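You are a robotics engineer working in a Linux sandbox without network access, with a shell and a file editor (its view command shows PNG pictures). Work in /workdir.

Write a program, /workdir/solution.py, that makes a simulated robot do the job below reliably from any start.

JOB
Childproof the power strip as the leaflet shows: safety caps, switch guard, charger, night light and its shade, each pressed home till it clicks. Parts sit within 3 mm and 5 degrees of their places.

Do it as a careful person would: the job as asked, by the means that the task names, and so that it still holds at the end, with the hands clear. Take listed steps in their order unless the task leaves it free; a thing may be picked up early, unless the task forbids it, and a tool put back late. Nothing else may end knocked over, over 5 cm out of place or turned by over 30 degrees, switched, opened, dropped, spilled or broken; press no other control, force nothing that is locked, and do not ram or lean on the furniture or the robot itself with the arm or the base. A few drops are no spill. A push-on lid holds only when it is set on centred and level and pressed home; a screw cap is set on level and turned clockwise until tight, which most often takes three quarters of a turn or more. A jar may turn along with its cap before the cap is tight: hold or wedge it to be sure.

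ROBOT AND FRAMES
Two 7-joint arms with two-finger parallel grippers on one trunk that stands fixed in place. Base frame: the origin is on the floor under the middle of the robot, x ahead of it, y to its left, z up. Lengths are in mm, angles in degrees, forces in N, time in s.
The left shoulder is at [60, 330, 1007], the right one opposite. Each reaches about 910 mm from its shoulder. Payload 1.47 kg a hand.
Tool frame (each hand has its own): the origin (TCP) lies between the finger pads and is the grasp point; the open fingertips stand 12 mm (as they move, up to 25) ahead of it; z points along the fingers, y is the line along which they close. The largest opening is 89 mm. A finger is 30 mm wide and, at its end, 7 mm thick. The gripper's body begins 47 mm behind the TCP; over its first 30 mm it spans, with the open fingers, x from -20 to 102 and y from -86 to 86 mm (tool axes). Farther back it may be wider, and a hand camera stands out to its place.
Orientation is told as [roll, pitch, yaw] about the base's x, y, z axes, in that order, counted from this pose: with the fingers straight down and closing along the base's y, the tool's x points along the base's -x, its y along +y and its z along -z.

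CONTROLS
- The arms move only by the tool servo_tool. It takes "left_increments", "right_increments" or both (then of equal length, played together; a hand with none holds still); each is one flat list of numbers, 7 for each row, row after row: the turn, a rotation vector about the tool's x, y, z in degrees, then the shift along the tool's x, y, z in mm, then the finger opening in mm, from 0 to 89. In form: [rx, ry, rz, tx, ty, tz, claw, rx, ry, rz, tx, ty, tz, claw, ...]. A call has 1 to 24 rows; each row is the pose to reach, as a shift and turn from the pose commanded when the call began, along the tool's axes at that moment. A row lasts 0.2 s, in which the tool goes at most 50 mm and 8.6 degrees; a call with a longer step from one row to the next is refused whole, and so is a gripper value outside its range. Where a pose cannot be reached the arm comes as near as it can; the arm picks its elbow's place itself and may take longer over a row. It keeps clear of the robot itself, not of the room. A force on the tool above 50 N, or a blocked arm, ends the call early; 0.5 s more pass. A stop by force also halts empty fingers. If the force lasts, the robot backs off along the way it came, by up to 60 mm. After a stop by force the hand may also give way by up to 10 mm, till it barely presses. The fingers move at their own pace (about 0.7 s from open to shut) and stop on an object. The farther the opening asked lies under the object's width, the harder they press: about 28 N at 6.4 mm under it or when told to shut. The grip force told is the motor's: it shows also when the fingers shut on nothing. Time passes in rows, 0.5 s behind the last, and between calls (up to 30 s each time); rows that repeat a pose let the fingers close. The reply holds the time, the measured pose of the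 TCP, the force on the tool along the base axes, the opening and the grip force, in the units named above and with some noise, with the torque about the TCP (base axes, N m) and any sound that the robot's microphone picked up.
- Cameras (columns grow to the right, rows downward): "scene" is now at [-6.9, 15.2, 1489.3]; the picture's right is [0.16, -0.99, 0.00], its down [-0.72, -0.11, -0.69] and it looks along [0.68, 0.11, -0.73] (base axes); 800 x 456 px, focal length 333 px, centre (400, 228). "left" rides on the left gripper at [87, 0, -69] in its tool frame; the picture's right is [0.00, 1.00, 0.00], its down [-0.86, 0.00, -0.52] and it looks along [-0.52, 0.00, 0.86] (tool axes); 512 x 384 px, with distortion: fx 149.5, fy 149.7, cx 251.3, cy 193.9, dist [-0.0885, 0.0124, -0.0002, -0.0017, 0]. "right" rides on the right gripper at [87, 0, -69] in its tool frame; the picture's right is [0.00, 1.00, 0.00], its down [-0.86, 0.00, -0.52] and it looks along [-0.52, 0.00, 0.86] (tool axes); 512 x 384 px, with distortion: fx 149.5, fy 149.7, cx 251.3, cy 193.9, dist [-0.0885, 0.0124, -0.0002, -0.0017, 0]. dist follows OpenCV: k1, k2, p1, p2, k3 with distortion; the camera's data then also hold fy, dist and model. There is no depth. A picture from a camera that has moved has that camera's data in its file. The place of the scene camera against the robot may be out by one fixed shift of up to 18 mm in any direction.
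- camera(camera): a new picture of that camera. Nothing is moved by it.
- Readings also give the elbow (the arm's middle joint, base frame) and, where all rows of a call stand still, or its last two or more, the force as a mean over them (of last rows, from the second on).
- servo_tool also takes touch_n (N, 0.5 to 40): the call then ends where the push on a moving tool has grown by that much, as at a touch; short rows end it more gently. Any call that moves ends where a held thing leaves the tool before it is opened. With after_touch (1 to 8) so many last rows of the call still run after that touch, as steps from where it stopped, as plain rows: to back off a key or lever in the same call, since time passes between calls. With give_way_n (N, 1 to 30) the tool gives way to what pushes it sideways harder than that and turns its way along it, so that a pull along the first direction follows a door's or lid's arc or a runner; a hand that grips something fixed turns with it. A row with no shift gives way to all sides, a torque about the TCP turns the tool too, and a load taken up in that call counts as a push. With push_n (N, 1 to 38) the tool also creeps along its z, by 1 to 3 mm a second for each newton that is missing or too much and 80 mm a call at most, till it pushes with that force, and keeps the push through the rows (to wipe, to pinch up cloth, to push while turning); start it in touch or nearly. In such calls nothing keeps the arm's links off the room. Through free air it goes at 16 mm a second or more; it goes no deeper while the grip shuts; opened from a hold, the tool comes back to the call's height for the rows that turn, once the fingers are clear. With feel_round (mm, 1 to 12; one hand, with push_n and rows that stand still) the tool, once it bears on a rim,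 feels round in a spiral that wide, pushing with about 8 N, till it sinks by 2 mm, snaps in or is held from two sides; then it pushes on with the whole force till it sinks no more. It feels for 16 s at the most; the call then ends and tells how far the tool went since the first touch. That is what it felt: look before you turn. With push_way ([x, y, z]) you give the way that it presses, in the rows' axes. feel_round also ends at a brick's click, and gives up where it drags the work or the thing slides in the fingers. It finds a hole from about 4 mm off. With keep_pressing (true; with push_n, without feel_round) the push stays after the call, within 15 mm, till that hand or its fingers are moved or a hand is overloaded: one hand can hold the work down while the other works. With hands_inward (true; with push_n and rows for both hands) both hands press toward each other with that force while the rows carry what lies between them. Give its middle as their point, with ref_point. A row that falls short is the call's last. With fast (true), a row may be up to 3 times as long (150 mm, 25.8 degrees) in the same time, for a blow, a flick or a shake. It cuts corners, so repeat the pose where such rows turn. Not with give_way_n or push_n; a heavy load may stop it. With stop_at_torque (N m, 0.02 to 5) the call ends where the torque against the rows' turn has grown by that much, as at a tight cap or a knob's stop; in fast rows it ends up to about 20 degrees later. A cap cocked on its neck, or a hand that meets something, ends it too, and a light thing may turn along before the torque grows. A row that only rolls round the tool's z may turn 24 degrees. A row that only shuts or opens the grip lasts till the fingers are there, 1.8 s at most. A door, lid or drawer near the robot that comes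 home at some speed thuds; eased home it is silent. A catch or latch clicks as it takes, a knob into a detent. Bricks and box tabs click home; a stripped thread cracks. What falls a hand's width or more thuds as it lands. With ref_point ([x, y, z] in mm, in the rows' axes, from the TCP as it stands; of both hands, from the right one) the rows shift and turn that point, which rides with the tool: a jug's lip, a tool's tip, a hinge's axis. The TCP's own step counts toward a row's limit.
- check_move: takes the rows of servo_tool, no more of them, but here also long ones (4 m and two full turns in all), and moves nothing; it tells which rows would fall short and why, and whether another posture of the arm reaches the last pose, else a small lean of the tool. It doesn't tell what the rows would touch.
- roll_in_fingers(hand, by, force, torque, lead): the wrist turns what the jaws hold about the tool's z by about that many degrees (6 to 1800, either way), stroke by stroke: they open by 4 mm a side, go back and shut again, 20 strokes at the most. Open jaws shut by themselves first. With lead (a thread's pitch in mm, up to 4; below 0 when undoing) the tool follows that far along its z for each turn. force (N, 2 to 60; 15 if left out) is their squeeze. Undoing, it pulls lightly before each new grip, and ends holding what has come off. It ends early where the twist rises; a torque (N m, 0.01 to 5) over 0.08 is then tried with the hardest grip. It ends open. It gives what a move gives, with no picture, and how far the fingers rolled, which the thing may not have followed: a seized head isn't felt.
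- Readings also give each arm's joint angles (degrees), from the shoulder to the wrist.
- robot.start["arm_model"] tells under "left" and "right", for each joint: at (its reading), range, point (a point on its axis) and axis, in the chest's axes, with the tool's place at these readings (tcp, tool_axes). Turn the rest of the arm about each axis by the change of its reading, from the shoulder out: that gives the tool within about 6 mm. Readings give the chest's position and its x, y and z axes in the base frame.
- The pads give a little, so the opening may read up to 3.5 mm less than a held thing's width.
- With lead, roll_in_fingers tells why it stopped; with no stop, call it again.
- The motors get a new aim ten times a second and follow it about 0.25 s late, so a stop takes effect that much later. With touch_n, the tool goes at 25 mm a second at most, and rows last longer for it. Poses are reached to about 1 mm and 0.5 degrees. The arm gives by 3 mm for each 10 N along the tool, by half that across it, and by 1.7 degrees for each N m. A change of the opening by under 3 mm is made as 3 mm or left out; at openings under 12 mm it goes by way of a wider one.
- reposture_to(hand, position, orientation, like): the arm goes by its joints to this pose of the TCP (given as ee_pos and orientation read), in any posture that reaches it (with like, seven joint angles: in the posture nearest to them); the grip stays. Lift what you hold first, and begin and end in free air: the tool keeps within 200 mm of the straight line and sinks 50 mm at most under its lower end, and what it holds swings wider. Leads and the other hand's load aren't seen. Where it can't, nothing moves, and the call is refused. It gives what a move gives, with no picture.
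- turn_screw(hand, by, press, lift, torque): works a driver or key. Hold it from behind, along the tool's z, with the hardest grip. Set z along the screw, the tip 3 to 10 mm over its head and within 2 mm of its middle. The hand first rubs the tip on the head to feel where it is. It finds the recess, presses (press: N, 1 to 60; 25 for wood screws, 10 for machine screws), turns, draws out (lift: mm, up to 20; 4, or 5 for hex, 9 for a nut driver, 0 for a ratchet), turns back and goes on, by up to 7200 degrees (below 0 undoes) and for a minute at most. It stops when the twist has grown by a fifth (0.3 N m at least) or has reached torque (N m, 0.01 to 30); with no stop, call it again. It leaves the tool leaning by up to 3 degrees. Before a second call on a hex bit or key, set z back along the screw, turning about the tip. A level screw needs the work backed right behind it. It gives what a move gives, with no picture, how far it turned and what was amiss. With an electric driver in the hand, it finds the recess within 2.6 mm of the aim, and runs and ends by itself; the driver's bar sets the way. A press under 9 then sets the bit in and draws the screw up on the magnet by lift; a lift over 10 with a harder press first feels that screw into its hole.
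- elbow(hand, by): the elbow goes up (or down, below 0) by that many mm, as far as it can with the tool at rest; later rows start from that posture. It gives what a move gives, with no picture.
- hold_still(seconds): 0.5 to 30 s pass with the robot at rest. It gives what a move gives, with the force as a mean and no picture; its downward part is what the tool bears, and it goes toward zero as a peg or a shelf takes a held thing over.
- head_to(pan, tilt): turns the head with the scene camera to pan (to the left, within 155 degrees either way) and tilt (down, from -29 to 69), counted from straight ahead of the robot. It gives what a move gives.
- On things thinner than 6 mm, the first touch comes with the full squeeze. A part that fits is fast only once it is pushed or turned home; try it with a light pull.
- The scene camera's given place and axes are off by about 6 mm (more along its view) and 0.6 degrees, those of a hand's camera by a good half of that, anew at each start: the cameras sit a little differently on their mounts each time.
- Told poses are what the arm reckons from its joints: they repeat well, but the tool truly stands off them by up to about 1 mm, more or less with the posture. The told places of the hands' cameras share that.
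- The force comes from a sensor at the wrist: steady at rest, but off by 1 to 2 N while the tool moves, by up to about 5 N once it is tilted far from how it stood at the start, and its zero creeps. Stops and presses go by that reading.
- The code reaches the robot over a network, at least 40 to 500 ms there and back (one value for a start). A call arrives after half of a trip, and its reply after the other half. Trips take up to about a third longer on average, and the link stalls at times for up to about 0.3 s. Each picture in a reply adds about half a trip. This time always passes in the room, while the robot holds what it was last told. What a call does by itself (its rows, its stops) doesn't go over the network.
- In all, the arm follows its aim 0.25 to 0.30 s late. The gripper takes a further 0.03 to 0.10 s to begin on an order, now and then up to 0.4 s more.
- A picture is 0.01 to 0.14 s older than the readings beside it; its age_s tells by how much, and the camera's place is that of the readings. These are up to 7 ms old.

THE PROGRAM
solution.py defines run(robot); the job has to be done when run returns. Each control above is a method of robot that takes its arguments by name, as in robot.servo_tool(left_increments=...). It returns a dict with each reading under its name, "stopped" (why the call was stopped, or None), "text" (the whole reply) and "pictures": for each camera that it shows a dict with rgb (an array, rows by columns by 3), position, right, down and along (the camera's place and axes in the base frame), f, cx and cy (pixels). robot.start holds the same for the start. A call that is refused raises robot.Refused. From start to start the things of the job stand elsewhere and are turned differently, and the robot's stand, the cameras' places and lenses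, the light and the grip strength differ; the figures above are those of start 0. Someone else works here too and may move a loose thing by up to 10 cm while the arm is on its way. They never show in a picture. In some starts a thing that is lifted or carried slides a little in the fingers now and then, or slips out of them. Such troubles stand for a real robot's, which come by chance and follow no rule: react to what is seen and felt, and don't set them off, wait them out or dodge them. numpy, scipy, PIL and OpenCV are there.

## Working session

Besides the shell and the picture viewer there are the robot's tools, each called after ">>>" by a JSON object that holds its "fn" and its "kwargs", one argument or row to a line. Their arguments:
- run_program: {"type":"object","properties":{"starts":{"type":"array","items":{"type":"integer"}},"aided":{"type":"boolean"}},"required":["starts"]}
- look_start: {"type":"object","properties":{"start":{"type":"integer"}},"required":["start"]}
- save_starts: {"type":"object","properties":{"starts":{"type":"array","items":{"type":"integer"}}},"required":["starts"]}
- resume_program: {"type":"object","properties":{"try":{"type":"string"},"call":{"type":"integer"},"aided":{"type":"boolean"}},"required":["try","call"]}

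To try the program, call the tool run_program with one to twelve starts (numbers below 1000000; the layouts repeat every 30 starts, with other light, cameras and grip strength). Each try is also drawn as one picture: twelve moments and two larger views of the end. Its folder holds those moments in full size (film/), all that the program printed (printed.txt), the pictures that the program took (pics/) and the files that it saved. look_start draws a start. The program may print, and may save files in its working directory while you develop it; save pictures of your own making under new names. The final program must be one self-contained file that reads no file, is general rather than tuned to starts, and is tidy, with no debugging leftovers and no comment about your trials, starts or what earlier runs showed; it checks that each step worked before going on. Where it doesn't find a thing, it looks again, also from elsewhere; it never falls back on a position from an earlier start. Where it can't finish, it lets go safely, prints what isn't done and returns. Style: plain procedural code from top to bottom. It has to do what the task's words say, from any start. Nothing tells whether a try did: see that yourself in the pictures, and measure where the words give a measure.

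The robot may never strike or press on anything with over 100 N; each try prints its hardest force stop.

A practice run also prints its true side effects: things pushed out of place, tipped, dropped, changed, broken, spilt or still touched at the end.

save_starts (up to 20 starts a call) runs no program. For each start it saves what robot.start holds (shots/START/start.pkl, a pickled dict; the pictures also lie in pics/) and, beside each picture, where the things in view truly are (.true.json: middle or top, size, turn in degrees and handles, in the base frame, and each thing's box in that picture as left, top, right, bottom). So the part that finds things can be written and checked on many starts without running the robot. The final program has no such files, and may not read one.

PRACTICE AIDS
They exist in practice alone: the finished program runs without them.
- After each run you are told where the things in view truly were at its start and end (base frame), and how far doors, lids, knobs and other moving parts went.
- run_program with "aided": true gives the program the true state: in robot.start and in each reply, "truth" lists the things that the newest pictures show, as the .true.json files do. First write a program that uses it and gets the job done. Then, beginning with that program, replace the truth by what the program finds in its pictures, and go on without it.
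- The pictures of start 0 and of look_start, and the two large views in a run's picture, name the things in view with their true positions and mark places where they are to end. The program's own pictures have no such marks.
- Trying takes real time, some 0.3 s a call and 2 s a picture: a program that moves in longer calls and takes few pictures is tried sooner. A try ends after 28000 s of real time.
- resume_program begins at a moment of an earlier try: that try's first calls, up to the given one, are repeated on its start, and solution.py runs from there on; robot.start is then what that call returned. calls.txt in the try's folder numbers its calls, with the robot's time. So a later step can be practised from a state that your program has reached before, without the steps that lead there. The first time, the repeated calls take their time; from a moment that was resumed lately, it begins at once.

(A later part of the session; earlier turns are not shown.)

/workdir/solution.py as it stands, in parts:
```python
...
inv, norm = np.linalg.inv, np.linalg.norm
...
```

```bash
cd /workdir; for d in runs/036_*; do echo "== $d: [$(cat $d/printed.txt | tr '\n' '|')]"; done; python - <<'E'
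import numpy as np
R={420:"674 121 134 642 203 632 116 681 163 719 122 733 59 593 156 670 75 670 75",
423:"602 40 21 614 81 586 -3 639 17 691 38 523 9 666 101 562 60 562 60",
426:"602 55 -160 566 78 619 97 513 59 589 14 682 84 537 -5 642 33 642 33",
429:"580 98 162 512 155 566 138 545 73 619 121 661 72 492 90 598 56 598 56",
432:"659 17 -5 626 -14 688 49 682 -19 738 -23 574 24 744 44 632 53 632 53",
435:"601 60 -148 609 105 561 76 597 18 513 46 673 105 549 -11 644 47 644 47",
438:"636 -31 179 666 3 554 4 610 -65 610 3 721 -32 554 -64 666 -66 666 -66",
441:"718 -138 94 754 -166 682 -115 746 -54 750 -110 724 -223 678 -59 686 -171 686 -171",
444:"696 14 -102 669 51 657 -4 645 -59 724 -19 714 97 712 -73 736 36 736 36",
447:"611 -8 -6 640 23 577 -39 633 -45 689 -51 526 1 696 17 585 29 585 29"}
caps=np.array([(-30,-34),(26,-34),(82,-34),(26,34)]);rest=np.array([(-85,0),(82,34),(-30,34),(-30,34)])
for k,s in R.items():
    v=np.array(s.split(),float);a=np.radians(v[2]);p=(v[3:].reshape(-1,2)-v[:2])@np.array([[np.cos(a),-np.sin(a)],[np.sin(a),np.cos(a)]])
    d=np.linalg.norm(p[:4,None]-caps,axis=2);print(k,sorted(d.argmin(1).tolist()),round(max(d.min(1).max(),np.linalg.norm(p[4:]-rest,axis=1).max()),1))
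E
md5sum solution.py runs/036_start447/solution.py; grep -n -i "truth\|open(\|pickle\|debug\|trial\|todo" solution.py
```

```text
== runs/036_start420: [No good grip on the cap; letting go.|]
== runs/036_start423: []
== runs/036_start426: []
== runs/036_start429: []
== runs/036_start432: []
== runs/036_start435: []
== runs/036_start438: []
== runs/036_start441: []
== runs/036_start444: []
== runs/036_start447: []
420 [0, 1, 2, 3] 1.1
423 [0, 1, 2, 3] 1.0
426 [0, 1, 2, 3] 0.5
429 [0, 1, 2, 3] 1.1
432 [0, 1, 2, 3] 1.1
435 [0, 1, 2, 3] 1.4
438 [0, 1, 2, 3] 0.8
441 [0, 1, 2, 3] 0.7
444 [0, 1, 2, 3] 0.7
447 [0, 1, 2, 3] 0.7
663d74eebd1d1d2a112b948fa62bf3f3  solution.py
663d74eebd1d1d2a112b948fa62bf3f3  runs/036_start447/solution.py
```

View /workdir/runs/036_start420/film.png

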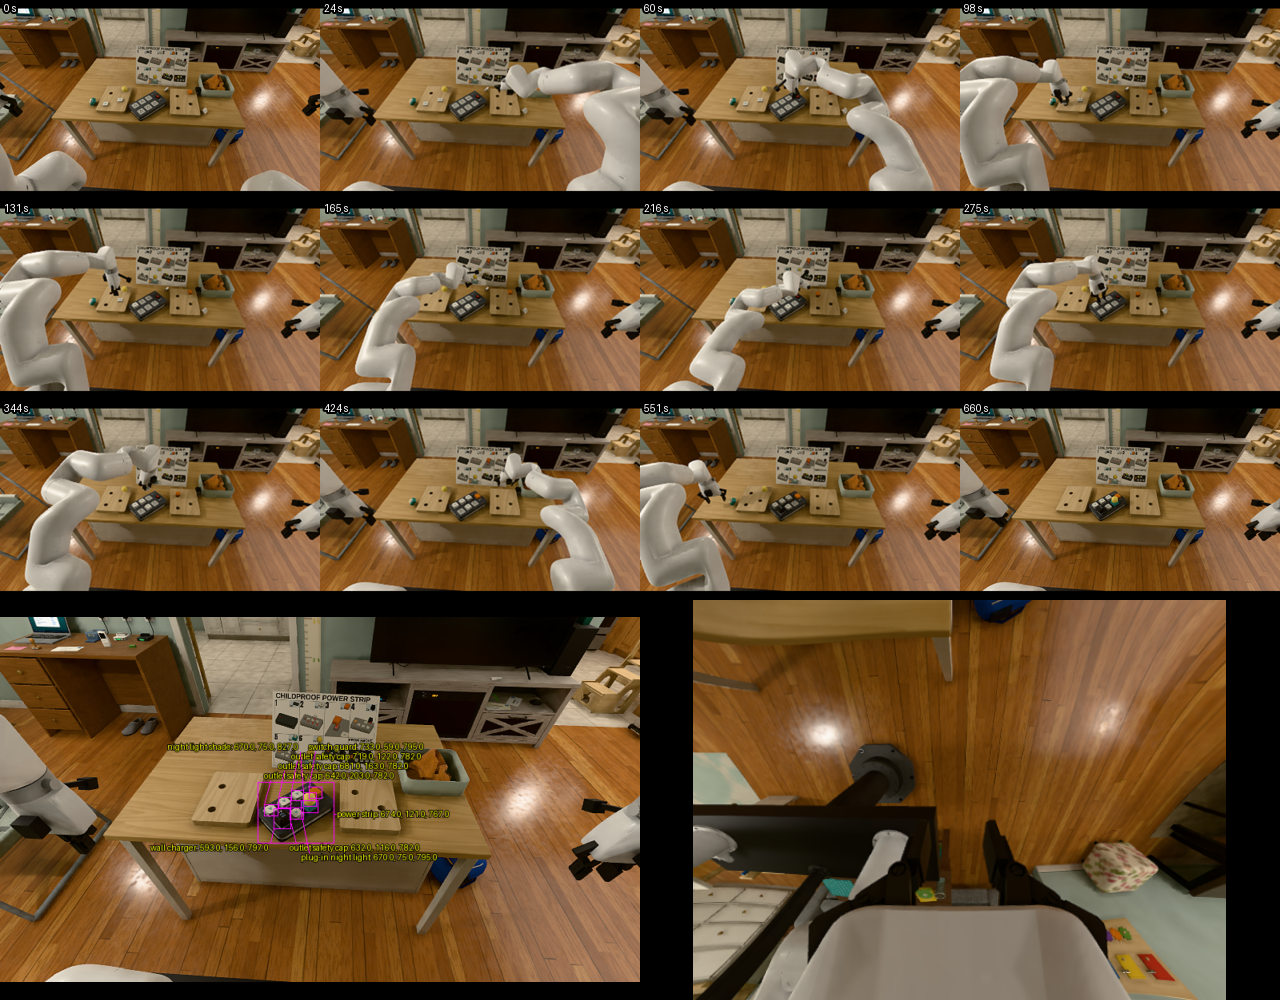

